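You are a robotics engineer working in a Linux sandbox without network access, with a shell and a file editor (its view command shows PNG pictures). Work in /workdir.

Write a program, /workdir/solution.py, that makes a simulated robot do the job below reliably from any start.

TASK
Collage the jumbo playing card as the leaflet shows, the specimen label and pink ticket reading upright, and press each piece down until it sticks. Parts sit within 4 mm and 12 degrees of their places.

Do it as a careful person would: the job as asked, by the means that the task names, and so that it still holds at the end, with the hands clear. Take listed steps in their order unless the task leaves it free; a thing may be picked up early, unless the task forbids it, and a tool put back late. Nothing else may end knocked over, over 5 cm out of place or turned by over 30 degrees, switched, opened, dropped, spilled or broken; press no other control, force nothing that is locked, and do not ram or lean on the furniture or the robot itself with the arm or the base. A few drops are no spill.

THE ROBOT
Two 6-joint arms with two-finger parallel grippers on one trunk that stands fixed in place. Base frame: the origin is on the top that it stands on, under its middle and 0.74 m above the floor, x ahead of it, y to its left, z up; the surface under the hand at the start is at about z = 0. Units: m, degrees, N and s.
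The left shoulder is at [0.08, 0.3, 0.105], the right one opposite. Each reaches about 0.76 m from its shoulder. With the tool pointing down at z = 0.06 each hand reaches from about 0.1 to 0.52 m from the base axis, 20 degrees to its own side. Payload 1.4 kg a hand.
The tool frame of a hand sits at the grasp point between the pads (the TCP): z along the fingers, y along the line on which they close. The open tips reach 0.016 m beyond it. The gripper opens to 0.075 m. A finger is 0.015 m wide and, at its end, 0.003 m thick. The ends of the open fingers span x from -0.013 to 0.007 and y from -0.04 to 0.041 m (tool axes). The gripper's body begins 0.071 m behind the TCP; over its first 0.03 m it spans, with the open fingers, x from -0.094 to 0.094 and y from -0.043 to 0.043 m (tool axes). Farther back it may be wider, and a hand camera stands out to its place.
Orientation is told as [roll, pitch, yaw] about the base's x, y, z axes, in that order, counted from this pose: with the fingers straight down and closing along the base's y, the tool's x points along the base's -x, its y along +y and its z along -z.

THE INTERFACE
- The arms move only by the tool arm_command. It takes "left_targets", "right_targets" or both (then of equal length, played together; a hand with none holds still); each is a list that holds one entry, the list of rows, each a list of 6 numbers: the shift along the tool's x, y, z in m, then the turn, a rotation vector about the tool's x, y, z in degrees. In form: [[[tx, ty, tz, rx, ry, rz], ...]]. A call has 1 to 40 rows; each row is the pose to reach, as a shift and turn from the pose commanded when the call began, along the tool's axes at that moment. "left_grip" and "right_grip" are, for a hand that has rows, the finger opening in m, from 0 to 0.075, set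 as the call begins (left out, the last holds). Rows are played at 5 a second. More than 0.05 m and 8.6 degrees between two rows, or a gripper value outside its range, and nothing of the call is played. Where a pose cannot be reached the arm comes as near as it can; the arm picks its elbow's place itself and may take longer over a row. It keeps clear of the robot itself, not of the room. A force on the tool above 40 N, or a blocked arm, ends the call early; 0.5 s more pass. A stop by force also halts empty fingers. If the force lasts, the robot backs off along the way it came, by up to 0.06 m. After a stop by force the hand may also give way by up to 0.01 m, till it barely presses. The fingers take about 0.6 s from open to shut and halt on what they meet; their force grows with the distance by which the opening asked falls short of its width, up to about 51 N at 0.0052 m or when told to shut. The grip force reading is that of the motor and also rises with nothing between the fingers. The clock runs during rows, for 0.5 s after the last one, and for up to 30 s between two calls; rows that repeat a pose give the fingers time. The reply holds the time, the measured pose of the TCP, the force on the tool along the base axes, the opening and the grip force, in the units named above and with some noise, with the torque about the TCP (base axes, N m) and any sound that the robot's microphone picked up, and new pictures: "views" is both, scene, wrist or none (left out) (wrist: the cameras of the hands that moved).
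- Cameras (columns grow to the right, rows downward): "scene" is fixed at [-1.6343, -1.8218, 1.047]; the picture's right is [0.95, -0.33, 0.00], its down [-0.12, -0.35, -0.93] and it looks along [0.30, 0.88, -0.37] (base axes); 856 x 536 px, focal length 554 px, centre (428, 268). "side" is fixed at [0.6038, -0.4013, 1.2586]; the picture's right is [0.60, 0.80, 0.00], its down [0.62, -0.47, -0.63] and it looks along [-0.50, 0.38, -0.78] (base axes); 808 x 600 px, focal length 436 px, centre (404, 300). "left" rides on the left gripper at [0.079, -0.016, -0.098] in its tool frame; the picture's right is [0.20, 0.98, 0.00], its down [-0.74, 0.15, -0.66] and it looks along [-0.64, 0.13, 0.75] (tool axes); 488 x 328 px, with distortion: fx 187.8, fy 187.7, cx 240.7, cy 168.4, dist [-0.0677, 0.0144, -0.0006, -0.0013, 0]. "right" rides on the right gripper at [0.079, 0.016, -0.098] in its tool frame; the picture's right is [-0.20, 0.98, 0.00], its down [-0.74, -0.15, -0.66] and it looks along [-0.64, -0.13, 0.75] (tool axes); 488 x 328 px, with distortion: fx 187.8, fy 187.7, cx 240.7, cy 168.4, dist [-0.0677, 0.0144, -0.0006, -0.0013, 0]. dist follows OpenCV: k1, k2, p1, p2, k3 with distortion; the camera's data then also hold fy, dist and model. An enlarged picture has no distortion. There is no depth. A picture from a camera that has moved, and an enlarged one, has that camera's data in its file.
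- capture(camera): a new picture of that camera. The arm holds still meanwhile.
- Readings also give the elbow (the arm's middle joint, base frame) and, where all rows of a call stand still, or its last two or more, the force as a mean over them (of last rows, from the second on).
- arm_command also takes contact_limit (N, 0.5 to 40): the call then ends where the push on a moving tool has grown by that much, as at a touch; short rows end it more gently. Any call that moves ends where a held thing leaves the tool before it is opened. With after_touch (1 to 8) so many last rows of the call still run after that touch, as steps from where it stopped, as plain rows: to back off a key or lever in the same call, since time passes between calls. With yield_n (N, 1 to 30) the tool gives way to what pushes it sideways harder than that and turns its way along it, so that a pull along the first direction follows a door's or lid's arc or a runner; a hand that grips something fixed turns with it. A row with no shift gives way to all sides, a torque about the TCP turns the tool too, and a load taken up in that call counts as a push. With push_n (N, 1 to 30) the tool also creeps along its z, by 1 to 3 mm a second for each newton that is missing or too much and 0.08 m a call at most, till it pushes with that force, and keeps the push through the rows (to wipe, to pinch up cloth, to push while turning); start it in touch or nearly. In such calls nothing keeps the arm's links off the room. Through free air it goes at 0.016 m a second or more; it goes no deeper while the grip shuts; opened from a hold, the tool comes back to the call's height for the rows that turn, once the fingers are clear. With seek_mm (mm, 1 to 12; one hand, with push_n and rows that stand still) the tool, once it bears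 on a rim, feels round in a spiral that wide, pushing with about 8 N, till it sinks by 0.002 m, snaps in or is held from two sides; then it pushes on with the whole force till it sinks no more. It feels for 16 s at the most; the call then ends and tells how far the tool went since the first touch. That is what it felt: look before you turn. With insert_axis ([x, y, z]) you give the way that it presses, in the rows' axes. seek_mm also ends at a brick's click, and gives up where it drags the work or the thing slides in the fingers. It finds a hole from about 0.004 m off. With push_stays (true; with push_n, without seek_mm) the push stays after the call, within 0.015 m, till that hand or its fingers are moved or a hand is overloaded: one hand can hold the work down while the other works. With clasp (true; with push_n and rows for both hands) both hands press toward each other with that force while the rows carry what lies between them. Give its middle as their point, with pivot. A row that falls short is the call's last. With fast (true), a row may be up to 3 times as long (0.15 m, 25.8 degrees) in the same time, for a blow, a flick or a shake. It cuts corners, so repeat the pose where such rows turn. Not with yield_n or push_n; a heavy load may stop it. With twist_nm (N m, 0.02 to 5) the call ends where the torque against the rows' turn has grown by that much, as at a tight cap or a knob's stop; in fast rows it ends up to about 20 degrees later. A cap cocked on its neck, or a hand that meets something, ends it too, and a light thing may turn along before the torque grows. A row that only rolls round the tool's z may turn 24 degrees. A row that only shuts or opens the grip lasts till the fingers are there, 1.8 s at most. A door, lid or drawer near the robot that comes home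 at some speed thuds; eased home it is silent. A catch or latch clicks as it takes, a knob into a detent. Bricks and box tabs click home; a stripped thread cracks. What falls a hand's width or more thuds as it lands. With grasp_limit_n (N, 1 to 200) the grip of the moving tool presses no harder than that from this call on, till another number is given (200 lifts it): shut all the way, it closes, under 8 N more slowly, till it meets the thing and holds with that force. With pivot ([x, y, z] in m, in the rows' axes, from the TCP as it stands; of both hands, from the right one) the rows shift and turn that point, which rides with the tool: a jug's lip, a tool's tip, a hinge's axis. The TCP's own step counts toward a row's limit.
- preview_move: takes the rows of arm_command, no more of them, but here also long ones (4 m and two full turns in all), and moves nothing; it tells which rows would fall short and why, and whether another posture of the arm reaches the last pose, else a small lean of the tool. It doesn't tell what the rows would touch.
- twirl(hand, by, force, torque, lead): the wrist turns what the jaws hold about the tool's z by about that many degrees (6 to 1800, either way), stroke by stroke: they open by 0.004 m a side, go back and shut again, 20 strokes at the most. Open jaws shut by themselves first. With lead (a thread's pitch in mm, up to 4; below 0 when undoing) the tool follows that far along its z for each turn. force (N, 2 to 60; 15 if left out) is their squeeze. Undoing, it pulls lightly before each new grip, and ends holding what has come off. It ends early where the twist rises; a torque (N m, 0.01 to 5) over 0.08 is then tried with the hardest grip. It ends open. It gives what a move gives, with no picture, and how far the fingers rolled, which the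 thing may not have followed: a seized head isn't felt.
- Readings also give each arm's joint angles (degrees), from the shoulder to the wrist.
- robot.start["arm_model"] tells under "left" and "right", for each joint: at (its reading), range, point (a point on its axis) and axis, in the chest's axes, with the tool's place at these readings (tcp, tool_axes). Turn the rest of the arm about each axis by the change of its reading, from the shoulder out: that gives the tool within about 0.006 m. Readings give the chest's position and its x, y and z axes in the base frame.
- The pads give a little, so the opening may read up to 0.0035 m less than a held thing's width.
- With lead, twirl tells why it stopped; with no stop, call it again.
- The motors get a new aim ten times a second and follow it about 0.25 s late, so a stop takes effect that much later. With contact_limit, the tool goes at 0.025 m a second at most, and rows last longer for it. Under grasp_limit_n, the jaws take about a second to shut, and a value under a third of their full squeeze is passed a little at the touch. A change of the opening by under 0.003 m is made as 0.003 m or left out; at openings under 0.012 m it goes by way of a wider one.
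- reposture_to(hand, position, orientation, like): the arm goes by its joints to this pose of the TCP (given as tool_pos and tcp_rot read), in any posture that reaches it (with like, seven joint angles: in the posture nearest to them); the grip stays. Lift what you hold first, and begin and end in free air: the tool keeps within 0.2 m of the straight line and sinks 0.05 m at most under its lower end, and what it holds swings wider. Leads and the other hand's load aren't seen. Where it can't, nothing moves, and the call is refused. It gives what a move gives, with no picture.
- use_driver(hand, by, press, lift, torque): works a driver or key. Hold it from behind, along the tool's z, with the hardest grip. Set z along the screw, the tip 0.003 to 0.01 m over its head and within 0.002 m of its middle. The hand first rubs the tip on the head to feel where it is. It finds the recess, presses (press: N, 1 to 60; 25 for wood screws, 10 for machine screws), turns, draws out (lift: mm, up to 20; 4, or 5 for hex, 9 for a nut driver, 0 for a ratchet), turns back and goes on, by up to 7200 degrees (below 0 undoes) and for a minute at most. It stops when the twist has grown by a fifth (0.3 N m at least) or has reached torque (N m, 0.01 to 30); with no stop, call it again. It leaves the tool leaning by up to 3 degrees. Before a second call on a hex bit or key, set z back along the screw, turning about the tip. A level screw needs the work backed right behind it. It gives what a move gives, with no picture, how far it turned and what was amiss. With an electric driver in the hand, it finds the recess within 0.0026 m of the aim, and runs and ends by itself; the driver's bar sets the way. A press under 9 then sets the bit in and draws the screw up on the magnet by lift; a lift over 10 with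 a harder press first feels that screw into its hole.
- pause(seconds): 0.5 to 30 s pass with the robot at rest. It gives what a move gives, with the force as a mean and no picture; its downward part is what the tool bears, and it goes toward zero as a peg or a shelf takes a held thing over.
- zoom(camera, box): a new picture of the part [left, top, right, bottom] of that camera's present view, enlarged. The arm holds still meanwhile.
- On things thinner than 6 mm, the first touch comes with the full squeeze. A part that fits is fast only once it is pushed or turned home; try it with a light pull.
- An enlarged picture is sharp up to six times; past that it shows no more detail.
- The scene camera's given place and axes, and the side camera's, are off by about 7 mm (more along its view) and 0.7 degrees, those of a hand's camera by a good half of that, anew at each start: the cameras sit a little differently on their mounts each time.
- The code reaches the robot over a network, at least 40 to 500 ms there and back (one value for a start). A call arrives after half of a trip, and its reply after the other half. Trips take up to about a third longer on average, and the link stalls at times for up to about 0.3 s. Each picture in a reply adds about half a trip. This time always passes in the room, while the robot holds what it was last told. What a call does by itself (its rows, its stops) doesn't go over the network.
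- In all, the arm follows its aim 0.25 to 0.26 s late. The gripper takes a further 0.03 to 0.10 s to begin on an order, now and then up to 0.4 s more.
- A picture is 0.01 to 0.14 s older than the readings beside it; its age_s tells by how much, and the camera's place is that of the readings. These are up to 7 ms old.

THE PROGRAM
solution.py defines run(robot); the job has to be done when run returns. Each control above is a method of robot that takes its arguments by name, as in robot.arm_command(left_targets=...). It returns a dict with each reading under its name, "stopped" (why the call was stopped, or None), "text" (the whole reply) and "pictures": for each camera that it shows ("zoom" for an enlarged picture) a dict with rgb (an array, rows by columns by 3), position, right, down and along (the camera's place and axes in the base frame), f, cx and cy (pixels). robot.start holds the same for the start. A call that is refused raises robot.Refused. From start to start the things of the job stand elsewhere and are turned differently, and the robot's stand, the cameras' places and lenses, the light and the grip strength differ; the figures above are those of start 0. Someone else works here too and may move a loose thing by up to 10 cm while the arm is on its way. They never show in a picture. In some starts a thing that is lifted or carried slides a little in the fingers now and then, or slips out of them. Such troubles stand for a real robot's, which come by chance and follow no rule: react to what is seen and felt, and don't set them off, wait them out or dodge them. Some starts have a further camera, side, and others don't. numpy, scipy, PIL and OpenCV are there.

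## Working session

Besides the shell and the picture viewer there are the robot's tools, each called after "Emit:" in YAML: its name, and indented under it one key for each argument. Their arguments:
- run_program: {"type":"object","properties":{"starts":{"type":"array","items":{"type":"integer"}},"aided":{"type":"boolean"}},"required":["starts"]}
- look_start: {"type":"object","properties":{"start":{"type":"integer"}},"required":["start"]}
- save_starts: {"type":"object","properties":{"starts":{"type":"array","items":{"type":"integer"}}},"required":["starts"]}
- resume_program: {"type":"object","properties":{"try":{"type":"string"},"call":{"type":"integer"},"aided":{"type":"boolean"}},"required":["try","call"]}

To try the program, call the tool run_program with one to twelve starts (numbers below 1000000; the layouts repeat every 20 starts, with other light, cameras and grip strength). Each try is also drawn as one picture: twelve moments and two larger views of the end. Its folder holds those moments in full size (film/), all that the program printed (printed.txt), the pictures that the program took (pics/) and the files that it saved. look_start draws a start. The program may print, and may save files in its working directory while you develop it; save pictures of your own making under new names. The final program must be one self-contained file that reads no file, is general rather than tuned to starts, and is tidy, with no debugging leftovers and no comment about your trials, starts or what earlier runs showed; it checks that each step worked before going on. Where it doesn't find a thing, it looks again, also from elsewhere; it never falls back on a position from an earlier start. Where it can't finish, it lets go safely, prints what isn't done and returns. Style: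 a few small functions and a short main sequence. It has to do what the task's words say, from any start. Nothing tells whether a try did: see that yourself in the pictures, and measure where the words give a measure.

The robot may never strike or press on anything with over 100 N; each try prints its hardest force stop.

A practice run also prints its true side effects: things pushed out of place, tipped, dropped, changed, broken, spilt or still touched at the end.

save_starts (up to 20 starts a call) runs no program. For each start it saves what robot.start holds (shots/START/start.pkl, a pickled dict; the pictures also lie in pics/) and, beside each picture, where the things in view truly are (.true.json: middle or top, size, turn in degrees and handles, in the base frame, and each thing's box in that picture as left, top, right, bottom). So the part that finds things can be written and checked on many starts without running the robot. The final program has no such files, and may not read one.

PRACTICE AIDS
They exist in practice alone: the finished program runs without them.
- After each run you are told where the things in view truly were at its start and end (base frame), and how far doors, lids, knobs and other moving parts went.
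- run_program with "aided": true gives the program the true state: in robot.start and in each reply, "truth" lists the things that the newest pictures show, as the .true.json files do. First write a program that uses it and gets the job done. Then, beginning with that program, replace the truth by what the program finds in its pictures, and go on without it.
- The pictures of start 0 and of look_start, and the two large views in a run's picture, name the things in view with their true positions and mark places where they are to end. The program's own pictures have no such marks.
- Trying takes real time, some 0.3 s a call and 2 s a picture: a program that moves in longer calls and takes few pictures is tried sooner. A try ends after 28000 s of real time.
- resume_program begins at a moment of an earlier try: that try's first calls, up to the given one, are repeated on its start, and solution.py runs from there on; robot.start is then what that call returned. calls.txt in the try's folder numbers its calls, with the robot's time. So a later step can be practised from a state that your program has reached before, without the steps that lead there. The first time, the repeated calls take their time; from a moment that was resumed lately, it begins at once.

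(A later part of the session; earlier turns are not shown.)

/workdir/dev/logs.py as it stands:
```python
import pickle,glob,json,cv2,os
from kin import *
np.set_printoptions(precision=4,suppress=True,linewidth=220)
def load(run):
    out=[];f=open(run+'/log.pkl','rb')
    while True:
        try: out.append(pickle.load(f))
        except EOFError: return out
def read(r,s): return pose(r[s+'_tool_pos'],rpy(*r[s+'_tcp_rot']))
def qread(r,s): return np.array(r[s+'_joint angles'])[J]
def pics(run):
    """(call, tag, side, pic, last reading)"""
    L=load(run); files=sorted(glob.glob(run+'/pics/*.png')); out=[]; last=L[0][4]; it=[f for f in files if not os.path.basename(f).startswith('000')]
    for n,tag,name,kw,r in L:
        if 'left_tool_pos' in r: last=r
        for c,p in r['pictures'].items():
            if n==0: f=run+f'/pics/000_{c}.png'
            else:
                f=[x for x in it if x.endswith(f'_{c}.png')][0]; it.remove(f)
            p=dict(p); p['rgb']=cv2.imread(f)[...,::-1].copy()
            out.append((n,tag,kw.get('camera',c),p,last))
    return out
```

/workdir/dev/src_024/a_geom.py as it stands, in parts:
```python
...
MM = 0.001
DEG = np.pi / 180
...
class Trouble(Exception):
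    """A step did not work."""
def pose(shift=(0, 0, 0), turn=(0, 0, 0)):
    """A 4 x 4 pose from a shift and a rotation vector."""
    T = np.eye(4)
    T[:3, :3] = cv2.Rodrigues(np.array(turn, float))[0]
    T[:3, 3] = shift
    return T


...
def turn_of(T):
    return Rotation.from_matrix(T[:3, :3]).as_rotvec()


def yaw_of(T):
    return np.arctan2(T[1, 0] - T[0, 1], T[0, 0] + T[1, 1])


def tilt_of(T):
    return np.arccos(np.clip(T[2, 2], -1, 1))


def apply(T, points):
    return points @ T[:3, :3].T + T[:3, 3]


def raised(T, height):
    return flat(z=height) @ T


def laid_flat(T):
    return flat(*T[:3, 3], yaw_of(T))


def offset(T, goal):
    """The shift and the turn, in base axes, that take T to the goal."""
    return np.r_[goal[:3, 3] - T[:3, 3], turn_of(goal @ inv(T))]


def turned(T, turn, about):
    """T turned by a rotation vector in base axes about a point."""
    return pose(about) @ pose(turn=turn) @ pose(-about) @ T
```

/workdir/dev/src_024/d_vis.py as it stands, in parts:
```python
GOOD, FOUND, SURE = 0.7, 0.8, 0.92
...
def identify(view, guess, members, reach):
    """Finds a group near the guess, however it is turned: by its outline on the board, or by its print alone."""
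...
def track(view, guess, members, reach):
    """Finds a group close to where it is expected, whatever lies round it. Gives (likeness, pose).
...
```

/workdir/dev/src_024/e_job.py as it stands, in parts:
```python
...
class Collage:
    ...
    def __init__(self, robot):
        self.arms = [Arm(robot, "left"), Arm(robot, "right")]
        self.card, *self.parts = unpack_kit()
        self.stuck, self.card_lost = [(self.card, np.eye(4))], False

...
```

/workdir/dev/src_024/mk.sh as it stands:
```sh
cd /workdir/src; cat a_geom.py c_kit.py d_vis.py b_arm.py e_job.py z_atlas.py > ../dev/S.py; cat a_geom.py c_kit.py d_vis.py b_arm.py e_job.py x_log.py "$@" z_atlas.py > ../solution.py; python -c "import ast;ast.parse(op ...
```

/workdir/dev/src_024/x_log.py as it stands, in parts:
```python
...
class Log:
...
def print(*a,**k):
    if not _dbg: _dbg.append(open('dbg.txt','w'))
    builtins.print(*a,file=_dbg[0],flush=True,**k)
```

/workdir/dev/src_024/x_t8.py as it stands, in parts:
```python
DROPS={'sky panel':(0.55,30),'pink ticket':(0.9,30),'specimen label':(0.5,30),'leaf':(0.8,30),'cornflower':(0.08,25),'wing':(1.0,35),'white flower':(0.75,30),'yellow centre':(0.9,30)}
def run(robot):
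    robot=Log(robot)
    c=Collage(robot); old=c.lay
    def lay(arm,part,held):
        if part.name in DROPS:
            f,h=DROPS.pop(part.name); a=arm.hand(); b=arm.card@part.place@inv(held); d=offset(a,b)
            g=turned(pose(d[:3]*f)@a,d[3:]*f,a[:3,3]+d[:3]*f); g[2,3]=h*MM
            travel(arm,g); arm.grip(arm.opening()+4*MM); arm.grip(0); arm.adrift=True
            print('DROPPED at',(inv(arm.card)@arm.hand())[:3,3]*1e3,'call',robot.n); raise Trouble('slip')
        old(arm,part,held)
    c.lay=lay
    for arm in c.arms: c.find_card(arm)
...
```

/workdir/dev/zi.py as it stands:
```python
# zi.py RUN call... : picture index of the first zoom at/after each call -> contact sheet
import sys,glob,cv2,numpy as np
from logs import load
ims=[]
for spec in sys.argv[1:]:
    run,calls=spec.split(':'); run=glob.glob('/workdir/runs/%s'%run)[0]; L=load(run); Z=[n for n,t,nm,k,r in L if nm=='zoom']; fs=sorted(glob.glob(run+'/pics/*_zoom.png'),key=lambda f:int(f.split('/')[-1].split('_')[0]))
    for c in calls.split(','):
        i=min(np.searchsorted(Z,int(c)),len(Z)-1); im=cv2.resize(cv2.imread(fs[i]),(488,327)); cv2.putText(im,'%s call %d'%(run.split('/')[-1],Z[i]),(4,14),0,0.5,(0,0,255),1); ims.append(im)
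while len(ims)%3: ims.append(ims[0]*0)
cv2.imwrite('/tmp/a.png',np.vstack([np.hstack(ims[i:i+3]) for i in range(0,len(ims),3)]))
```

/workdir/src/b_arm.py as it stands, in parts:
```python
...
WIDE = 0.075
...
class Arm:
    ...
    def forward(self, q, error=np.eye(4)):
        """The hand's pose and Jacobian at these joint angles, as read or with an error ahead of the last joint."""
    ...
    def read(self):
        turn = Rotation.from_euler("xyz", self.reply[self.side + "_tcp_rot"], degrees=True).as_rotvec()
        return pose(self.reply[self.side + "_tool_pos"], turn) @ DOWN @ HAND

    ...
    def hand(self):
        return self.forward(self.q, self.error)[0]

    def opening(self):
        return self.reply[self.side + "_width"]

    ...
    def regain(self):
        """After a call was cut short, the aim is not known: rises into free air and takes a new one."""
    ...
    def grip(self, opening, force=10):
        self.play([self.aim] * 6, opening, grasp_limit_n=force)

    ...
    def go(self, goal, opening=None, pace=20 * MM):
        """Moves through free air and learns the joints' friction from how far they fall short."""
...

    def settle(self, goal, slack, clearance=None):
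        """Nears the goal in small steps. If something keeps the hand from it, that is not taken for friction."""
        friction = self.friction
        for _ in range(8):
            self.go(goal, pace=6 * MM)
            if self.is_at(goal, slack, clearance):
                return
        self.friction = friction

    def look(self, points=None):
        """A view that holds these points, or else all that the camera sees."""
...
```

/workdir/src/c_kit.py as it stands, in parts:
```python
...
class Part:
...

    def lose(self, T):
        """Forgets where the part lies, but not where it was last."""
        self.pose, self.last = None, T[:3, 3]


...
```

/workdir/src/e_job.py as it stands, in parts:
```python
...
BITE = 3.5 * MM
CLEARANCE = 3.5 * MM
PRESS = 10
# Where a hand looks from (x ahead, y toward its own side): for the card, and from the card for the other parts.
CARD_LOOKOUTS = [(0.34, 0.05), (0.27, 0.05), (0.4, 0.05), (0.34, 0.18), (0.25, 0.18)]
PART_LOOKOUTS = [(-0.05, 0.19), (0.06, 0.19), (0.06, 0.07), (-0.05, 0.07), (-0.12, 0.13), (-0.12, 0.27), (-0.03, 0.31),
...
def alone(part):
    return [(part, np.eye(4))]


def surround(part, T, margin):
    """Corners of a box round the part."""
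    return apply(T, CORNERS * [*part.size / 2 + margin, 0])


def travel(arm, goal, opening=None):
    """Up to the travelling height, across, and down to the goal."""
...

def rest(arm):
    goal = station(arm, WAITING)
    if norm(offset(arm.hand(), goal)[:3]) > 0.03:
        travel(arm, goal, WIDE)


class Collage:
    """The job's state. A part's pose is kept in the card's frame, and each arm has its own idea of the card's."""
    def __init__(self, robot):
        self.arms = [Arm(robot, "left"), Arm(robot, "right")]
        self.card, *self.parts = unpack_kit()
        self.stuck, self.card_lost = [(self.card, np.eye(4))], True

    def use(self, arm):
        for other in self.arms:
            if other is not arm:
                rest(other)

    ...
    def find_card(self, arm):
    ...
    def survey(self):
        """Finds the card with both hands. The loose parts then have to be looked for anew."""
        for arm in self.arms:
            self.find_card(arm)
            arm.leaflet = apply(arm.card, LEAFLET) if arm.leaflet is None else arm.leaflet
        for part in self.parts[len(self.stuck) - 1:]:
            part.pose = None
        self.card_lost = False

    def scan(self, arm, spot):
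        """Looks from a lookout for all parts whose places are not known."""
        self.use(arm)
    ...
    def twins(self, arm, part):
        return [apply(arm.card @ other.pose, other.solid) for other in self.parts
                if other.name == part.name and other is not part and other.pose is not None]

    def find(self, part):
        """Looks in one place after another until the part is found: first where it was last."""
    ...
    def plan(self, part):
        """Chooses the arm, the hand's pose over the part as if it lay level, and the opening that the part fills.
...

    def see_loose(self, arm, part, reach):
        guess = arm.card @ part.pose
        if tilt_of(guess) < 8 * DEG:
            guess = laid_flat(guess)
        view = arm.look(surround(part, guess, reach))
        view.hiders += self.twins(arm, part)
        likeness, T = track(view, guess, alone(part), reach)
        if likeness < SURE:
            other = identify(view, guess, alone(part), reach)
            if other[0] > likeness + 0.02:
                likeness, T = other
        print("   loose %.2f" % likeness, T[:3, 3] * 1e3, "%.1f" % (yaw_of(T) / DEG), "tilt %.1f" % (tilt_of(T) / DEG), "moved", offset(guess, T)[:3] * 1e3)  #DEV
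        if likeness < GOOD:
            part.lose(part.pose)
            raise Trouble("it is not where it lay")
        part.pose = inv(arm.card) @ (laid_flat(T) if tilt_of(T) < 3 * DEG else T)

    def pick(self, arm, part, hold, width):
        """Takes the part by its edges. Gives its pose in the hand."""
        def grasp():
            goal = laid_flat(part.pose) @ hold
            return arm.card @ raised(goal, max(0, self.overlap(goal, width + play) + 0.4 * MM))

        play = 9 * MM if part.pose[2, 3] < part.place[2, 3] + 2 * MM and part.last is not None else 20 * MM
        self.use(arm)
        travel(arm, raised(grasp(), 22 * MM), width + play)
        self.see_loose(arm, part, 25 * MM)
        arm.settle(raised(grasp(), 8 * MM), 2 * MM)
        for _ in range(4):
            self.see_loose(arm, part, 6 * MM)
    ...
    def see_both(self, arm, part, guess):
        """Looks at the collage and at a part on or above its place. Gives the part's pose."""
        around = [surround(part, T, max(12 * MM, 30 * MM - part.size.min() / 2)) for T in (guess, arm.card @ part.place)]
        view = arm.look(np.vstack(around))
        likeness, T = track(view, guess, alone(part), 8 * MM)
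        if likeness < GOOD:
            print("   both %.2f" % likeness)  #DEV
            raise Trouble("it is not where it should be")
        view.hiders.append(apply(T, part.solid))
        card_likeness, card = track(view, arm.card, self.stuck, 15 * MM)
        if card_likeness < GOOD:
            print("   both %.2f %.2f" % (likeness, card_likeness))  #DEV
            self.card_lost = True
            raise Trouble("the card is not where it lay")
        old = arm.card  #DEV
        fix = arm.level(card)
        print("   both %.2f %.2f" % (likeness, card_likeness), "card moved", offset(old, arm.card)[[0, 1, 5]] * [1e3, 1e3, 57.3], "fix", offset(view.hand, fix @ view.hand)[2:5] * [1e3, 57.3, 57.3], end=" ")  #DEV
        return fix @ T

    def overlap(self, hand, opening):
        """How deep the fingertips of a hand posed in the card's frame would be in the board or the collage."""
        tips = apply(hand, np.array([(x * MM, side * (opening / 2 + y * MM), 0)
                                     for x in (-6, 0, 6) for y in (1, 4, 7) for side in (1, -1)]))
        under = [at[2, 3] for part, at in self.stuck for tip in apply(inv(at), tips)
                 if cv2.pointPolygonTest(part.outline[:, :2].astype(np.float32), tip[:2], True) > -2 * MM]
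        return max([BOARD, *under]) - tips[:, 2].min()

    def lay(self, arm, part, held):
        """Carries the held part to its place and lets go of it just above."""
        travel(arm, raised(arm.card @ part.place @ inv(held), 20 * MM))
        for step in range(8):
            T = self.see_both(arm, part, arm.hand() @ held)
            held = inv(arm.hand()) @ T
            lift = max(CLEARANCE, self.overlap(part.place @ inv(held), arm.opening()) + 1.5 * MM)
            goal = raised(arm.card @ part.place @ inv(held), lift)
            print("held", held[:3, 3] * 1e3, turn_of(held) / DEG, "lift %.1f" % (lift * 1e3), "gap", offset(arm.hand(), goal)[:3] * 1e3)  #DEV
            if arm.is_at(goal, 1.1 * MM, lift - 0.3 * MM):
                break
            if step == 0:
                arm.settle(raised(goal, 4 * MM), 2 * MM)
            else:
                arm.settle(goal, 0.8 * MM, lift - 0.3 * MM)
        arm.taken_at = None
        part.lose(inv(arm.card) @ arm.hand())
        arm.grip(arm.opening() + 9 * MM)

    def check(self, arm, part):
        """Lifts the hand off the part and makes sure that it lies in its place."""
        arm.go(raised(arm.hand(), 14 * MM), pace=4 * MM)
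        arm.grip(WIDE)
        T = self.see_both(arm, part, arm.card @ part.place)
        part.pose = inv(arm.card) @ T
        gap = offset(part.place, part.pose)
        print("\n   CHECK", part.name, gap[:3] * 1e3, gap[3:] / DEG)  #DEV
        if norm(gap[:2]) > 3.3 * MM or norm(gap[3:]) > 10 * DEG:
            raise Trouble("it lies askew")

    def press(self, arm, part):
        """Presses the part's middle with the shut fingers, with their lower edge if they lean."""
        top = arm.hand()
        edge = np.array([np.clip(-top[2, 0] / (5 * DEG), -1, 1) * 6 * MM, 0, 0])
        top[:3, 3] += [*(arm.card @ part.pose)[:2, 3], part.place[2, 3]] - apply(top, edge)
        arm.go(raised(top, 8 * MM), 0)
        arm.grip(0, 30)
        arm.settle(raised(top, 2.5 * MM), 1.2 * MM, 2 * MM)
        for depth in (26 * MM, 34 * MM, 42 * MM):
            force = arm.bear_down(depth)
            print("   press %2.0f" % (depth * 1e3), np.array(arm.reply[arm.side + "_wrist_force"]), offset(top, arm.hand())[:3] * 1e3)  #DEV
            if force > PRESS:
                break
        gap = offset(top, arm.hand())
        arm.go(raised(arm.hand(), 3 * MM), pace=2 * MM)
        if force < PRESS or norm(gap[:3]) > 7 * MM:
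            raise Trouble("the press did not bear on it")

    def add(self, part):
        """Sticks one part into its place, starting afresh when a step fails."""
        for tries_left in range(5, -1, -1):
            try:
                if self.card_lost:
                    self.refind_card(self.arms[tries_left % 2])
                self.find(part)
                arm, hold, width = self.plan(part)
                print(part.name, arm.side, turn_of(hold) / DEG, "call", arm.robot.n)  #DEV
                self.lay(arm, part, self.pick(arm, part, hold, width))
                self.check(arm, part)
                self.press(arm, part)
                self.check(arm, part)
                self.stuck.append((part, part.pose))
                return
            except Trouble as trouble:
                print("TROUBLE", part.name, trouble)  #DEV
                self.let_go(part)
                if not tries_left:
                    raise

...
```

```bash
cd /workdir/src; python - <<'E'
def sub(f,a,b):
    s=open(f).read(); assert s.count(a)==1,(f,a,s.count(a)); open(f,'w').write(s.replace(a,b))
f='b_arm.py'
sub(f,'def settle(self, goal, slack, clearance=None):','def settle(self, goal, slack, clearance=None, opening=None):')
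sub(f,'self.go(goal, pace=6 * MM)','self.go(goal, opening, pace=6 * MM)')
f='c_kit.py'
sub(f,'''    def lose(self, T):''','''    def in_place(self):
        gap = offset(self.place, self.pose)
        return norm(gap[:2]) < 3.3 * MM and norm(gap[3:]) < 10 * DEG

    def lose(self, T):''')
f='e_job.py'
sub(f,'''CLEARANCE = 3.5 * MM
''','''CLEARANCE = 3.5 * MM
PLAY = 9 * MM
''')
sub(f,'''            return arm.card @ raised(goal, max(0, self.overlap(goal, width + play) + 0.4 * MM))

        play = 9 * MM if part.pose[2, 3] < part.place[2, 3] + 2 * MM and part.last is not None else 20 * MM
        self.use(arm)
        travel(arm, raised(grasp(), 22 * MM), width + play)
        self.see_loose(arm, part, 25 * MM)
        arm.settle(raised(grasp(), 8 * MM), 2 * MM)
''','''            return arm.card @ raised(goal, np.clip(self.overlap(goal, width) + 0.4 * MM, 0, 2 * MM))

        self.see_loose(arm, part, 25 * MM)
        arm.settle(raised(grasp(), 8 * MM), 2 * MM, opening=width + PLAY)
''')
sub(f,'''        arm.grip(arm.opening() + 9 * MM)

    def check(self, arm, part):
        """Lifts the hand off the part and makes sure that it lies in its place."""
        arm.go(raised(arm.hand(), 14 * MM), pace=4 * MM)
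        arm.grip(WIDE)
''','''        release(arm)

    def check(self, arm, part):
        """Makes sure, with the hand above it, that the part lies in its place."""
        arm.grip(WIDE)
''')
sub(f,'''        gap = offset(part.place, part.pose)
        print("\\n   CHECK", part.name, gap[:3] * 1e3, gap[3:] / DEG)  #DEV
        if norm(gap[:2]) > 3.3 * MM or norm(gap[3:]) > 10 * DEG:
''','''        gap = offset(part.place, part.pose)  #DEV
        print("\\n   CHECK", part.name, gap[:3] * 1e3, gap[3:] / DEG)  #DEV
        if not part.in_place():
''')
sub(f,'''        arm.go(raised(arm.hand(), 3 * MM), pace=2 * MM)
''','''        arm.go(raised(arm.hand(), 3 * MM), pace=2 * MM)
        arm.go(raised(arm.hand(), 14 * MM), pace=4 * MM)
''')
sub(f,'''def rest(arm):''','''def release(arm):
    """Opens the fingers a little and lifts them straight off."""
    arm.taken_at = None
    arm.grip(arm.opening() + PLAY)
    arm.go(raised(arm.hand(), 14 * MM), pace=4 * MM)


def rest(arm):''')
sub(f,'''        arm.taken_at = None
        part.lose(inv(arm.card) @ arm.hand())
        release(arm)''','''        part.lose(inv(arm.card) @ arm.hand())
        release(arm)''')
s=open(f).read()
a=s.index('    def add(self')
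s=s[:a]+'''    def stick(self, part):
        if self.card_lost:
            self.survey()
        self.find(part)
        arm, hold, width = self.plan(part)
        print(part.name, arm.side, turn_of(hold) / DEG, "call", arm.robot.n)  #DEV
        self.use(arm)
        travel(arm, raised(arm.card @ laid_flat(part.pose) @ hold, 22 * MM), WIDE)
        if not part.in_place():
            self.lay(arm, part, self.pick(arm, part, hold, width))
        self.check(arm, part)
        self.press(arm, part)
        self.check(arm, part)
        self.stuck.append((part, part.pose))

    def let_go(self, part):
        """Frees the hands. A part that is still held goes back to where it was taken."""
        for arm in self.arms:
            if arm.taken_at is not None and arm.opening() < 6 * MM:
                part.lose(inv(arm.card) @ arm.hand())
                arm.taken_at = None
            if arm.adrift:
                arm.regain()
            if arm.taken_at is not None:
                back = arm.forward(arm.taken_at, arm.error)[0]
                travel(arm, raised(back, 9 * MM))
                arm.settle(raised(back, 2.5 * MM), 1 * MM, 2 * MM)
            if arm.opening() < WIDE - 5 * MM:
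                release(arm)

    def add(self, part):
        """Sticks one part into its place, starting afresh when a step fails. Tells whether it got there."""
        for _ in range(TRIES):
            try:
                self.let_go(part)
                self.stick(part)
                return True
            except Trouble as trouble:
                print(f"{part.name}: {trouble}")
                print("TROUBLE", part.name, trouble, "call", self.arms[0].robot.n)  #DEV
        with contextlib.suppress(Trouble):
            self.let_go(part)
        return False

    def withdraw(self):
        for arm in self.arms * 2:
            with contextlib.suppress(Trouble):
                if arm.adrift:
                    arm.regain()
                rest(arm)


def run(robot):
    robot = Log(robot)  #DEV
    collage = Collage(robot)
    hook(collage)  #DEV
    for part in collage.parts:
        robot.tag = part.name  #DEV
        if not collage.add(part):
            break
    collage.withdraw()
    left = [part.name for part in collage.parts[len(collage.stuck) - 1:]]
    print("Not done: " + ", ".join(left) if left else "All pieces are in their places and pressed down.")

'''
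s=s.replace('PRESS = 10\n','PRESS = 10\nTRIES = 7\n')
open(f,'w').write(s)
open('x_t6.py','w').write('def hook(c): pass\n')
open('x_t8.py','w').write('''DROPS={'sky panel':(0.55,30),'pink ticket':(0.9,30),'specimen label':(0.5,30),'leaf':(0.8,30),'cornflower':(0.08,25),'wing':(1.0,35),'white flower':(0.75,30),'yellow centre':(0.9,30)}
def hook(c):
    old=c.lay
    def lay(arm,part,held):
        if part.name in DROPS:
            f,h=DROPS.pop(part.name); a=arm.hand(); b=arm.card@part.place@inv(held); d=offset(a,b)
            g=turned(pose(d[:3]*f)@a,d[3:]*f,a[:3,3]+d[:3]*f); g[2,3]=h*MM
            travel(arm,g); arm.grip(arm.opening()+4*MM); arm.grip(0); arm.adrift=True
            print('DROPPED at',(inv(arm.card)@arm.hand())[:3,3]*1e3,'call',arm.robot.n); raise Trouble('slip')
        old(arm,part,held)
    c.lay=lay
''')
E
sh mk.sh x_t8.py; head -c 300 z_atlas.py; cat ../dev/chk.py; cat ../dev/p2.py
```

```text
# The prints of the kit as WebP pictures, in the order of KIT.
PRINTS = """
UklGRiQFAABXRUJQVlA4IBgFAADwPQCdASoLAYABPt1mr06opiSiLFHaGRAbiWkvDvf+ibsx3EzpsVpedJVbk1dvSANTZcTHwjDbI+BLxV2ThnSfAkI8OAqD
CJV91U2HrDkAuX/GA8NZfo7D3qIt7u1KqxGvyCdPoXNCov6/hDDhG6DzQ4E5+01l2sONJRZT6T83XAebv5K1hH7SUfkPFZBQtF7Dvimport sys,re,glob,numpy as np,collections
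np.set_printoptions(precision=2,suppress=True,linewidth=200)
R=collections.defaultdict(list); LK=collections.defaultdict(list); LO=collections.defaultdict(list); HZ=collections.defaultdict(list)
for pat in sys.argv[1:]:
  for f in glob.glob('/workdir/runs/%s*/dbg.txt'%pat):
    cur=None
    for l in open(f):
        m=re.match(r'(\S.*?) (left|right) \[',l)
        if m and not l.startswith(('mount','card')): cur=m[1]
        m=re.search(r'CHECK (.*?) \[(.*?)\] \[(.*?)\]',l)
        if m: R[m[1]].append([float(x) for x in (m[2]+' '+m[3]).split()])
        m=re.search(r'both (\S+) (\S+)',l)
        if m: LK[cur].append((float(m[1]),float(m[2])))
        m=re.search(r'held \[(.*?)\]',l)
        if m: HZ[cur].append([float(x) for x in m[1].split()])
        m=re.search(r'loose (\S+)',l)
        if m: LO[cur].append(float(m[1]))
for k,v in R.items():
    v=np.array(v); print('%-15s'%k,len(v),'mean',v.mean(0)[[0,1,2,5]],'sd',v.std(0)[[0,1,2,5]],'part %.2f %.2f'%(np.min(LK[k],0)[0],np.median(LK[k],0)[0]),'card %.2f'%np.min(LK[k],0)[1],'loose %.2f %.2f'%(min(LO[k]),np.median(LO[k])),'heldz %.1f %.1f'%(np.mean(HZ[k],0)[2],np.std(HZ[k],0)[2]))
from ds import *
import collections
L=vis.load('../runs/022_start23'); rng=np.random.default_rng(0)
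class F: start=L[0][4]
for B in [(.315,.12),(.365,.07),(.365,-.03),(.315,-.08)]:
  out=collections.defaultdict(list)
  for k in range(8):
    c=Collage(F)
    for a in c.arms:
        a.card=flat(*(B+rng.normal(size=2)*0.008),0,-90*DEG); w=a.home[:3,3]+(0,0,0.12)
        a.error=turned(flat(z=-0.012+rng.normal()*.005),np.r_[rng.normal(size=2)*3*DEG,0],w)
    for n,p in zip(NAMES[1:],c.parts):
        p.pose=inv(flat(*B,0,-90*DEG))@raised(vis.true_pose(n,B),-.012)
        try:
            arm,hold,w=c.plan(p); qs=[arm.solve(arm.card@at@hold,arm.error) for at in(p.place,p.pose)]
            if tilt_of(hold)>0.01 or min(q[1] for q in qs)<7*DEG: out[n].append('%s%d l%d r%d'%(arm.side[0],yaw_of(hold)/DEG,tilt_of(hold)/DEG+.5,min(q[1] for q in qs)/DEG))
        except Trouble: out[n].append('NONE')
  print(B,dict(out))
```

```bash
cd /workdir/src; python - <<'E'
def sub(f,a,b):
    s=open(f).read(); assert s.count(a)==1,(f,a,s.count(a)); open(f,'w').write(s.replace(a,b))
f='e_job.py'
sub(f,'''[(self.card, np.eye(4))], True''','''[(self.card, np.eye(4))], False''')
sub(f,'''        for arm in self.arms:
            self.find_card(arm)
''','''        self.card_lost = False
        for arm in self.arms:
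            self.find_card(arm)
''')
sub(f,'''            part.pose = None
        self.card_lost = False
''','''            part.pose = None
''')
sub(f,'''        if self.card_lost:
            self.survey()''','''        if self.card_lost or self.arms[-1].card is None:
            self.survey()''')
sub(f,'''        likeness, T = track(view, guess, alone(part), reach)
        if likeness < SURE:
            other = identify(view, guess, alone(part), reach)
            if other[0] > likeness + 0.02:
                likeness, T = other
        print("   loose %.2f" % likeness, T[:3, 3] * 1e3, "%.1f" % (yaw_of(T) / DEG), "tilt %.1f" % (tilt_of(T) / DEG), "moved", offset(guess, T)[:3] * 1e3)  #DEV
        if likeness < GOOD:
            part.lose(part.pose)
            raise Trouble("it is not where it lay")
''','''        T = self.follow(arm, view, part, guess, reach, SURE)
        print("   loose", T[:3, 3] * 1e3, "%.1f" % (yaw_of(T) / DEG), "tilt %.1f" % (tilt_of(T) / DEG), "moved", offset(guess, T)[:3] * 1e3)  #DEV
''')
sub(f,'''        view = arm.look(surround(part, guess, reach))
        view.hiders += self.twins(arm, part)
''','''        view = arm.look(surround(part, guess, reach))
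''')
sub(f,'''    def see_loose(self''','''    def follow(self, arm, view, part, guess, reach, enough):
        """The pose of a part that should be near the guess. Unless it is alike enough there, any turn is tried."""
        view = copy.copy(view)
        view.hiders = view.hiders + self.twins(arm, part)
        likeness, T = track(view, guess, alone(part), reach)
        if likeness < enough:
            other = identify(view, guess, alone(part), reach)
            print("   again %.2f %.2f" % (likeness, other[0]), end="")  #DEV
            likeness, T = other if other[0] > likeness + 0.02 else (likeness, T)
        print("   like %.2f" % likeness, end="")  #DEV
        if likeness < GOOD:
            part.lose(inv(arm.card) @ guess)
            raise Trouble("it is not where it should be")
        return T

    def see_loose(self''')
sub(f,'''        likeness, T = track(view, guess, alone(part), 8 * MM)
        if likeness < GOOD:
            print("   both %.2f" % likeness)  #DEV
            raise Trouble("it is not where it should be")
        view.hiders.append(apply(T, part.solid))
        card_likeness, card = track(view, arm.card, self.stuck, 15 * MM)
        if card_likeness < GOOD:
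            print("   both %.2f %.2f" % (likeness, card_likeness))  #DEV
''','''        T = self.follow(arm, view, part, guess, 8 * MM, FOUND)
        view.hiders.append(apply(T, part.solid))
        likeness, card = track(view, arm.card, self.stuck, 15 * MM)
        print("   both %.2f" % likeness, end=" ")  #DEV
        if likeness < GOOD:
''')
sub(f,'''print("   both %.2f %.2f" % (likeness, card_likeness), "card moved"''','''print("card moved"''')
sub(f,'''            if arm.taken_at is not None and arm.opening() < 6 * MM:
                part.lose(inv(arm.card) @ arm.hand())
                arm.taken_at = None
            if arm.adrift:
                arm.regain()
            if arm.taken_at is not None:
                back = arm.forward(arm.taken_at, arm.error)[0]
                travel(arm, raised(back, 9 * MM))
                arm.settle(raised(back, 2.5 * MM), 1 * MM, 2 * MM)
''','''            if arm.taken_at is not None and arm.opening() < 6 * MM:
                part.lose(inv(arm.card) @ arm.hand())
                arm.taken_at = None
            if arm.adrift:
                arm.regain()
            if arm.taken_at is not None:
                back = arm.forward(arm.taken_at, arm.error)[0]
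                part.lose(inv(arm.card) @ back)
                travel(arm, raised(back, 9 * MM))
                arm.settle(raised(back, 2.5 * MM), 1 * MM, 2 * MM)
''')
f='../dev/chk.py'
sub(f,"r'both (\\S+) (\\S+)'","r'like (\\S+) +both (\\S+)'")
sub(f,"r'loose (\\S+)'","r'like (\\S+) +loose'")
E
sh mk.sh x_t8.py; cd ../dev; timeout 500 python p2.py
```

```text
(0.315, 0.12) {'corn': ['r36 l6 r10', 'r36 l12 r12'], 'yellow': ['r36 l12 r13', 'r36 l6 r12', 'r36 l12 r10'], 'finch': ['l41 l12 r22']}
(0.365, 0.07) {'leaf1': ['r180 l6 r16', 'r180 l12 r17', 'r180 l6 r19', 'r180 l6 r13', 'r180 l6 r13', 'r180 l12 r24', 'r180 l6 r22', 'r180 l12 r16'], 'finch': ['r42 l6 r10', 'r136 l18 r19', 'r42 l6 r10', 'r136 l12 r15', 'r136 l18 r26', 'r136 l18 r22'], 'wing': ['r0 l6 r10', 'l0 l6 r19', 'r0 l6 r10', 'l0 l6 r14', 'l0 l6 r17', 'l0 l6 r15'], 'corn': ['r90 l12 r12', 'r90 l12 r11'], 'white': ['r90 l12 r11', 'r90 l12 r11'], 'yellow': ['r90 l12 r10', 'r90 l12 r10']}
(0.365, -0.03) {'sky': ['l90 l6 r22', 'l90 l6 r18', 'l90 l6 r13', 'l90 l6 r17', 'l90 l6 r18', 'l90 l6 r18', 'l90 l12 r19', 'l90 l6 r10'], 'num': ['l0 l6 r16', 'l0 l6 r16']}
(0.315, -0.08) {'sky': ['l90 l6 r18', 'l90 l6 r18', 'l90 l6 r13', 'l90 l12 r15', 'r90 l12 r22', 'l90 l12 r16', 'l90 l6 r15', 'l90 l6 r19'], 'strip': ['l90 l6 r16', 'l90 l6 r9'], 'pink': ['l90 l6 r14', 'l90 l12 r12', 'l90 l6 r15'], 'num': ['l0 l6 r14', 'l0 l12 r14', 'l0 l6 r16']}
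```

Emit:
run_program:
  starts: [0,11,23]

```text
start 0: the program ran to its end; ended at 1179 s after 702 calls; force stops 0; side effects: none; picture: runs/025_start0/film.png
truly, at the start (base frame, m): sky panel middle [0.435, 0.16, 0.02], turned -90.0 degrees; blue script strip middle [0.435, 0.25, 0.02], turned -90.0 degrees; lace border middle [0.265, 0.185, 0.02], turned -90.0 degrees; specimen label middle [0.33, 0.16, 0.02], turned -90.0 degrees; pink ticket middle [0.33, 0.24, 0.02], turned -90.0 degrees; finch cutout middle [0.45, -0.104, 0.02], turned -90.0 degrees; large cornflower middle [0.45, -0.185, 0.02], turned -90.0 degrees; leaf cutout middle [0.265, -0.175, 0.02], turned -90.0 degrees; bird number label middle [0.29, 0.3, 0.02], turned 0.0 degrees; wing cutout middle [0.36, -0.105, 0.02], turned -70.0 degrees; small white flower middle [0.36, -0.175, 0.02], turned -90.0 degrees; yellow flower center middle [0.36, -0.24, 0.02], turned -90.0 degrees; king of clubs card middle [0.365, 0.02, 0.011], turned -90.0 degrees; collage project board middle [0.365, 0.02, 0.009], turned -90.0 degrees; collage leaflet middle [0.629, 0.03, 0.133], turned -90.0 degrees
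truly, at the end (base frame, m): sky panel middle [0.379, 0.012, 0.014], turned -90.0 degrees; blue script strip middle [0.371, 0.051, 0.014], turned -90.0 degrees; lace border middle [0.311, 0.02, 0.014], turned -90.0 degrees; specimen label middle [0.326, 0.041, 0.014], turned -90.0 degrees; pink ticket middle [0.327, 0.006, 0.014], turned -90.0 degrees; finch cutout middle [0.403, 0.011, 0.018], turned -91.0 degrees; large cornflower middle [0.367, 0.011, 0.018], turned -90.0 degrees; leaf cutout middle [0.343, 0.026, 0.018], turned -98.0 degrees; leaf cutout middle [0.343, -0.002, 0.018], turned -82.0 degrees; bird number label middle [0.382, 0.052, 0.018], turned 0.0 degrees; wing cutout middle [0.401, 0.011, 0.022], turned -50.0 degrees; small white flower middle [0.368, 0.013, 0.022], turned -90.0 degrees; yellow flower center middle [0.367, 0.013, 0.026], turned -90.0 degrees; collage project board middle [0.365, 0.02, 0.009], turned -90.0 degrees; king of clubs card middle [0.366, 0.019, 0.011], turned -90.0 degrees

start 11: the program ran to its end; ended at 738 s after 452 calls; force stops 0; side effects: none; picture: runs/025_start11/film.png
truly, at the start (base frame, m): sky panel middle [0.385, 0.16, 0.02], turned -90.0 degrees; blue script strip middle [0.385, 0.25, 0.02], turned -90.0 degrees; lace border middle [0.215, 0.185, 0.02], turned -90.0 degrees; finch cutout middle [0.4, -0.104, 0.02], turned -90.0 degrees; large cornflower middle [0.4, -0.185, 0.02], turned -90.0 degrees; small white flower middle [0.31, -0.175, 0.02], turned -90.0 degrees; king of clubs card middle [0.315, 0.02, 0.011], turned -90.0 degrees; collage project board middle [0.315, 0.02, 0.009], turned -90.0 degrees; collage leaflet middle [0.585, 0.02, 0.133], turned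 -90.0 degrees
truly, at the end (base frame, m): sky panel middle [0.328, 0.012, 0.014], turned -90.0 degrees; blue script strip middle [0.32, 0.051, 0.014], turned -90.0 degrees; lace border middle [0.26, 0.021, 0.014], turned -90.0 degrees; pink ticket middle [0.273, 0.03, 0.014], turned -90.0 degrees; large cornflower middle [0.4, -0.185, 0.02], turned -90.0 degrees; small white flower middle [0.31, -0.175, 0.02], turned -90.0 degrees; yellow flower center middle [0.31, -0.24, 0.02], turned -90.0 degrees; king of clubs card middle [0.315, 0.02, 0.011], turned -90.0 degrees; collage project board middle [0.315, 0.02, 0.009], turned -90.0 degrees

start 23: the program ran to its end; ended at 1370 s after 729 calls; force stops 0; side effects: none; picture: runs/025_start23/film.png
truly, at the start (base frame, m): sky panel middle [0.435, 0.21, 0.02], turned -90.0 degrees; blue script strip middle [0.435, 0.3, 0.02], turned -90.0 degrees; specimen label middle [0.33, 0.21, 0.02], turned -90.0 degrees; pink ticket middle [0.33, 0.29, 0.02], turned -90.0 degrees; finch cutout middle [0.45, -0.054, 0.02], turned -90.0 degrees; large cornflower middle [0.45, -0.135, 0.02], turned -90.0 degrees; bird number label middle [0.29, 0.35, 0.02], turned 0.0 degrees; wing cutout middle [0.36, -0.055, 0.02], turned -70.0 degrees; small white flower middle [0.36, -0.125, 0.02], turned -90.0 degrees; yellow flower center middle [0.36, -0.19, 0.02], turned -90.0 degrees; king of clubs card middle [0.365, 0.07, 0.011], turned -90.0 degrees; collage project board middle [0.365, 0.07, 0.009], turned -90.0 degrees; collage leaflet middle [0.633, 0.089, 0.133], turned -89.0 degrees; theater project board middle [0.56, 0.07, -0.205], turned -90.0 degrees
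truly, at the end (base frame, m): sky panel middle [0.343, 0.032, 0.015], turned -87.0 degrees; blue script strip middle [0.333, 0.071, 0.015], turned -87.0 degrees; lace border middle [0.275, 0.036, 0.016], turned -88.0 degrees; specimen label middle [0.289, 0.058, 0.016], turned -87.0 degrees; pink ticket middle [0.29, 0.024, 0.016], turned -87.0 degrees; finch cutout middle [0.37, 0.034, 0.019], turned -88.0 degrees; large cornflower middle [0.331, 0.031, 0.02], turned -87.0 degrees; leaf cutout middle [0.308, 0.044, 0.02], turned -96.0 degrees; leaf cutout middle [0.309, 0.016, 0.02], turned -79.0 degrees; bird number label middle [0.29, 0.35, 0.02], turned 0.0 degrees; wing cutout middle [0.36, -0.055, 0.02], turned -70.0 degrees; yellow flower center middle [0.36, -0.19, 0.02], turned -90.0 degrees; collage project board middle [0.365, 0.07, 0.009], turned -90.0 degrees; king of clubs card middle [0.329, 0.039, 0.013], turned -87.0 degrees
```

```bash
cd /workdir/runs; for r in 025_start0 025_start11 025_start23; do echo == $r; grep -nE "TROUBLE|DROPPED|CUT|^Not|^All" $r/dbg.txt | cut -c1-140; done
```

```text
== 025_start0
22:DROPPED at [-57.8  37.6  30.1] call 33
24:TROUBLE sky panel slip call 33
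78:DROPPED at [ -9.1 -40.5  29.9] call 147
80:TROUBLE pink ticket slip call 147
106:DROPPED at [-78.4 -37.6  29.4] call 222
108:TROUBLE specimen label slip call 222
140:DROPPED at [ 20.4 -37.5  31. ] call 288
142:TROUBLE leaf slip call 288
186:DROPPED at [178.5  71.4  22.9] call 377
188:TROUBLE cornflower slip call 377
189:CUT None t: 619.3
197:CUT None t: 620.3
205:CUT None t: 621.2
253:DROPPED at [ 7.4 35.8 36.5] call 471
255:TROUBLE wing slip call 471
303:DROPPED at [52.7  0.1 30.8] call 590
305:TROUBLE white flower slip call 590
306:CUT None t: 986.6
339:DROPPED at [33.8 -1.1 30.7] call 655
341:TROUBLE yellow centre slip call 655
342:CUT None t: 1099.9
371:All pieces are in their places and pressed down.
== 025_start11
33:DROPPED at [-56.9  34.5  31.7] call 50
35:TROUBLE sky panel slip call 50
91:DROPPED at [ -8.8 -42.4  31.4] call 174
93:TROUBLE pink ticket slip call 174
107:TROUBLE pink ticket the grip missed call 224
121:TROUBLE pink ticket the grip missed call 272
135:TROUBLE pink ticket the grip missed call 320
149:TROUBLE pink ticket the grip missed call 368
163:TROUBLE pink ticket the grip missed call 417
175:TROUBLE pink ticket the grip missed call 449
176:Not done: pink ticket, specimen label, leaf, leaf, cornflower, finch, wing, number label, white flower, yellow centre
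== 025_start23
25:DROPPED at [-60.   37.4  29.2] call 47
27:TROUBLE sky panel slip call 47
84:DROPPED at [-10.  -39.2  30.3] call 186
86:TROUBLE pink ticket slip call 186
110:DROPPED at [-82.1 -40.1  30.7] call 247
112:TROUBLE specimen label slip call 247
146:DROPPED at [ 20.3 -36.8  30.6] call 314
148:TROUBLE leaf slip call 314
193:DROPPED at [199.6  72.5  24.7] call 432
195:TROUBLE cornflower slip call 432
232:TROUBLE finch it lies askew call 536
248:TROUBLE finch it lies askew call 568
265:TROUBLE finch it is not where it should be call 613
285:TROUBLE finch it is not where it should be call 644
302:TROUBLE finch it is not where it should be call 672
319:TROUBLE finch it is not where it should be call 700
336:TROUBLE finch it is not where it should be call 728
337:Not done: finch, wing, number label, white flower, yellow centre
```

```bash
cd /workdir/runs; sed -n 91,135p 025_start11/dbg.txt | cut -c1-170; echo ======; sed -n 215,302p 025_start23/dbg.txt | sed -e 's/card moved//' | cut -c1-200
```

```text
DROPPED at [ -8.8 -42.4  31.4] call 174
pink ticket: slip
TROUBLE pink ticket slip call 174
  spot pink ticket 0.44 0.99 [274.4  33.5   7. ] -93.2 19.1
pink ticket right [ 0.  0. 90.] call 182
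   like 0.98   loose [280.   18.2   8.6] -91.0 tilt 19.1 moved [ 0.9 -2.2  1.7]
   like 0.97   loose [279.1  18.6   9. ] -90.6 tilt 19.6 moved [-0.9  0.4  0.4]
   pick gap [ 1.  -0.2 -7.5]
   like 0.98   loose [278.6  19.1   6.8] -90.1 tilt 0.6 moved [-0.4  0.4 -2.2]
   pick gap [ 0.8  0.3 -2.5]
   like 0.98   loose [278.1  19.3   6.4] -90.1 tilt 0.0 moved [-0.5  0.3 -0.3]
   pick gap [ 1.   0.2 -2.4]
   like 0.98   loose [278.4  19.4   6.5] -90.1 tilt 0.0 moved [0.2 0.1 0. ]
   pick gap [ 0.9  0.2 -2.4]
   grip 0.0 26.000000000000004 21.6
pink ticket: the grip missed
TROUBLE pink ticket the grip missed call 224
  spot pink ticket 0.46 0.99 [275.9  33.9   4.9] -92.8 0.4
pink ticket left [ 0.  0. 90.] call 231
   like 0.99   loose [274.6  31.6   4.8] -92.9 tilt 0.0 moved [-1.2 -2.3 -0.1]
   like 0.98   loose [274.7  31.1   4.9] -92.8 tilt 0.0 moved [ 0.  -0.5  0.1]
   pick gap [-0.2 -0.8 -6.9]
   like 0.98   loose [275.1  31.6   4.6] -92.7 tilt 0.0 moved [ 0.4  0.5 -0.2]
   pick gap [ 0.   0.  -2.1]
   like 0.98   loose [275.2  31.5   4.6] -92.7 tilt 0.0 moved [ 0.1 -0.1 -0. ]
   pick gap [ 0. -0. -2.]
   like 0.98   loose [275.3  31.7   4.6] -92.7 tilt 0.0 moved [ 0.1  0.2 -0.1]
   pick gap [ 0.1 -0.  -4.2]
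   grip 0.0 26.000000000000004 44.6
pink ticket: the grip missed
TROUBLE pink ticket the grip missed call 272
  spot pink ticket 0.48 0.99 [274.5  33.6   4.9] -93.2 0.3
pink ticket left [0. 0. 0.] call 278
   like 0.99   loose [277.3  30.4   6.2] -92.9 tilt 0.0 moved [ 2.9 -3.1  1.3]
   like 0.99   loose [277.3  30.9   6.3] -93.0 tilt 0.0 moved [-0.   0.5  0.2]
   pick gap [ 0.2 -1.4 -7.7]
   like 0.99   loose [276.9  29.8   6.3] -93.1 tilt 0.0 moved [-0.4 -1.1 -0. ]
   pick gap [ 1.2 -2.6 -1.4]
   like 0.99   loose [277.2  30.3   6.1] -93.0 tilt 0.1 moved [ 0.3  0.4 -0.2]
   pick gap [ 1.2 -2.5 -1. ]
   like 0.99   loose [277.3  30.1   6.1] -93.0 tilt 0.1 moved [ 0.1 -0.1 -0. ]
   pick gap [ 1.2 -2.5 -1.1]
   grip 0.0 13.000000000000002 44.4
pink ticket: the grip missed
TROUBLE pink ticket the grip missed call 320
======
   like 0.98   loose [454.9 -43.6   6.3] -88.1 tilt 0.4 moved [-0.3  0.5 -0.4]
   pick gap [-0.3  1.6 -7.5]
   like 0.98   loose [455.3 -43.6   6.4] -88.0 tilt 0.4 moved [0.4 0.  0.1]
   pick gap [0.1 0.7 0. ]
   grip 38.1 39.361337984304775 12.5
   like 0.94   both 0.96  [ 2.7 -6.8 -0.8] fix [ 1.2  0.6 -0.4] held [1.4 0.2 3.3] [ -15.4    6.  -135.2] lift 6.7 gap [  3.   -7.5 -14.7]
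   like 0.95   both 0.94  [ 0.6 -0.9 -0.1] fix [0.4 0.  0. ] held [1.4 0.3 3.3] [ -15.5    5.9 -135.3] lift 6.7 gap [ 0.8  0.2 -3.1]
   like 0.95   both 0.94  [0.3 0.2 0. ] fix [-0.2  0.  -0. ] held [1.3 0.2 3.3] [ -15.5    5.8 -135.3] lift 6.7 gap [-1.7 -1.1 -1.5]
   like 0.94   both 0.94  [-0.5 -0.1  0. ] fix [ 0.1  0.  -0. ] held [1.4 0.3 3.2] [ -15.5    5.8 -135.4] lift 6.7 gap [-1.9 -1.1 -3.3]
   like 0.95   both 0.93  [-0.4 -0.4 -0.1] fix [-0.   0.1  0. ] held [1.4 0.2 3.2] [ -15.4    5.6 -135.5] lift 6.7 gap [-0.5  0.6  1.1]
   like 0.97   both 0.96  [ 0.1 -0.  -0. ] fix [-0.   0.   0.1] 
   CHECK finch [ 1.1  0.  -0. ] [-0.1 -0.1 -0.2]
   press 26 [3.8 4.3 7.6] [ 0.5  0.1 -4. ]
   press 34 [ 1.1  2.2 15.3] [ 1.3  1.4 -5.9]
   like 0.97   both 0.96  [2.9 2.9 0. ] fix [-2.8 -0.   0.1] 
   CHECK finch [-2.2  3.2 -0. ] [-0.1 -0.1 -0.2]
finch: it lies askew
TROUBLE finch it lies askew call 536
finch left [  0.   0. 136.] call 536
   like 0.96   loose [408.7  56.4   9.1] -92.1 tilt 0.1 moved [3.4 9.1 1.1]
   like 0.97   loose [408.3  56.7   8.6] -92.3 tilt 0.1 moved [-0.4  0.3 -0.4]
   pick gap [-0.9 -0.9 -9.5]
   like 0.97   loose [407.8  55.9   8.8] -92.3 tilt 0.1 moved [-0.5 -0.7  0.1]
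   pick gap [-0.8 -1.  -0.1]
   like 0.97   loose [408.4  55.4   8.7] -92.3 tilt 0.1 moved [ 0.5 -0.6 -0.1]
   pick gap [-1.6  0.6 -0.3]
   like 0.97   loose [407.4  56.6   8.7] -92.3 tilt 0.1 moved [-0.9  1.2 -0. ]
   pick gap [-2.   1.   0.1]
   grip 38.5 39.361337984304775 9.0
   like 0.90   both 0.95  [-5.2 -3.3  0.5] fix [-19.6  -0.6  -0.3] held [-0.7  0.1  3.6] [  -0.2   -0.1 -135.8] lift 3.5 gap [-3.2 -2.1  3.5]
   like 0.97   both 0.96  [-0.3  0.5  0.3] fix [18.8  0.4  0.1] 
   CHECK finch [-2.2  3.2 -0. ] [-0.2  0.4  0. ]
finch: it lies askew
TROUBLE finch it lies askew call 568
finch left [ 0.  0. 42.] call 568
   like 0.96   loose [400.3  42.8   8.9] -91.0 tilt 0.1 moved [ 0.5 -2.2  0.9]
   like 0.97   loose [400.   42.8   8.6] -91.0 tilt 0.1 moved [-0.3 -0.  -0.3]
   pick gap [ 0.6 -1.  -9.5]
   like 0.97   loose [400.2  43.3   8.5] -90.9 tilt 0.1 moved [ 0.2  0.6 -0. ]
   pick gap [ 0.1 -0.2  0.4]
   grip 18.5 21.309955650045293 12.5
   like 0.95   both 0.93  [-3.5 -2.8  0.5] fix [-15.5   0.    0.7] held [0.1 2.7 3.9] [ -0.   -0.3 -41.6] lift 3.5 gap [-2.8 -2.5  2.8]
   like 0.96   both 0.94  [-2.9 -3.1  0.3] fix [-6.4  0.   0.8] held [-0.   2.7  4. ] [ -0.1  -0.3 -41.5] lift 3.5 gap [-2.7 -2.5  2.7]
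   like 0.95   both 0.94  [-2.3 -3.4  0.3] fix [-3.3  0.2  1. ] held [-0.2  2.7  4.2] [ -0.1  -0.3 -41.6] lift 3.5 gap [-2.6 -2.6  2.5]
   like 0.95   both 0.94  [-3.3 -2.7  0.3] fix [-0.5  0.2  0.8] held [-0.2  2.7  4.2] [ -0.   -0.3 -41.6] lift 3.5 gap [-2.6 -2.7  2.5]
   like 0.94   both 0.94  [-3.1 -2.8  0.2] fix [-1.3  0.1  0.8] held [-0.2  2.7  4.1] [  0.   -0.4 -41.5] lift 3.5 gap [-2.6 -2.7  2.5]
   like 0.95   both 0.94  [-3.  -2.7  0.1] fix [-1.2  0.   0.8] held [-0.2  2.7  4.2] [ -0.   -0.5 -41.5] lift 3.5 gap [-2.6 -2.7  2.5]
   like 0.94   both 0.94  [-3.5 -2.8  0.2] fix [-1.7  0.2  1.1] held [-0.3  2.6  4.4] [ -0.   -0.5 -41.4] lift 3.5 gap [-2.4 -2.8  2.2]
   like 0.94   both 0.94  [-2.6 -2.7 -0.2] fix [-2.9  0.3  1.2] held [-0.4  2.6  4.5] [ -0.1  -0.6 -41.4] lift 3.5 gap [-2.4 -2.8  2.1]
   again 0.15 0.06   like 0.15finch: it is not where it should be
TROUBLE finch it is not where it should be call 613
  spot finch 0.80 0.20 [360.4   6.1   4.6] -4.9 0.6
  spot finch 0.55 0.22 [360.1   6.2   4.4] -5.6 0.5
  spot finch 0.46 0.20 [417.4   6.6   5.7] 121.3 0.6
  spot finch 0.86 0.21 [360.5   6.2   4.3] -4.8 0.6
  spot finch 0.61 0.13 [379.4  26.1   2.7] -168.7 5.3
  spot finch 0.58 0.21 [323.7  19.4  -4.9] 114.1 1.6
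  spot finch 0.78 0.22 [356.8   5.8  -4.7] -3.7 2.5
  spot finch 0.53 0.13 [352.8   5.8   5. ] -2.6 1.5
  spot finch 0.46 0.12 [336.   27.7   3.7] -61.3 3.8
  spot finch 0.85 0.21 [356.8   5.7  -4.8] -3.6 2.4
  spot finch 0.60 0.13 [371.2  26.3   1.2] -163.4 11.3
  spot finch 0.55 0.31 [270.4  23.8   5.8] -60.1 0.0
  spot finch 0.41 0.20 [374.2 140.    8.5] -141.3 0.6
  spot wing 0.44 0.20 [281.4 320.8   8.4] 1.3 0.5
  spot finch 0.83 0.97 [364.7  40.   -0.4] -86.5 2.1
  spot wing 0.58 0.99 [355.9 -50.3   3.7] -68.5 2.1
  spot yellow centre 0.64 0.96 [ 360.9 -184.6    2.1] -88.1 0.8
finch left [ 0.  0. 42.] call 640
   again 0.10 0.22   like 0.22finch: it is not where it should be
TROUBLE finch it is not where it should be call 644
  spot finch 0.78 0.20 [352.5  -1.    5.2] -4.9 1.9
  spot finch 0.53 0.21 [352.2  -0.8   5.3] -5.2 2.6
  spot finch 0.46 0.13 [332.5  23.    6. ] -50.8 7.5
  spot finch 0.85 0.20 [352.5  -1.1   5.5] -4.8 2.0
  spot finch 0.65 0.14 [367.5  19.4   7.5] -157.6 4.9
  spot finch 0.57 0.18 [270.5  17.4   5.8] -54.3 0.5
  spot finch 0.78 0.22 [356.8   6.6  -4.1] -6.3 2.4
  spot finch 0.56 0.19 [353.8   6.8   3.3] -5.8 1.2
  spot finch 0.46 0.13 [336.2  28.1   4.7] -60.0 0.7
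  spot finch 0.85 0.16 [353.9   6.4   3.8] -3.5 1.3
  spot finch 0.61 0.10 [370.5  29.5   1.1] -142.9 10.4
  spot finch 0.55 0.12 [336.   27.8   5.1] -60.3 0.6
  spot finch 0.40 0.15 [296.1 139.1   8.8] -151.0 1.0
  spot finch 0.83 0.97 [364.7  39.9  -0.2] -86.6 2.1
finch left [ 0.  0. 42.] call 668
   again 0.16 0.22   like 0.22finch: it is not where it should be
TROUBLE finch it is not where it should be call 672
```

```bash
cd /workdir/dev; python zi.py 025_start11:200,220,268 025_start23:505,528,534,550,566,600
```

```text
(no output)
```

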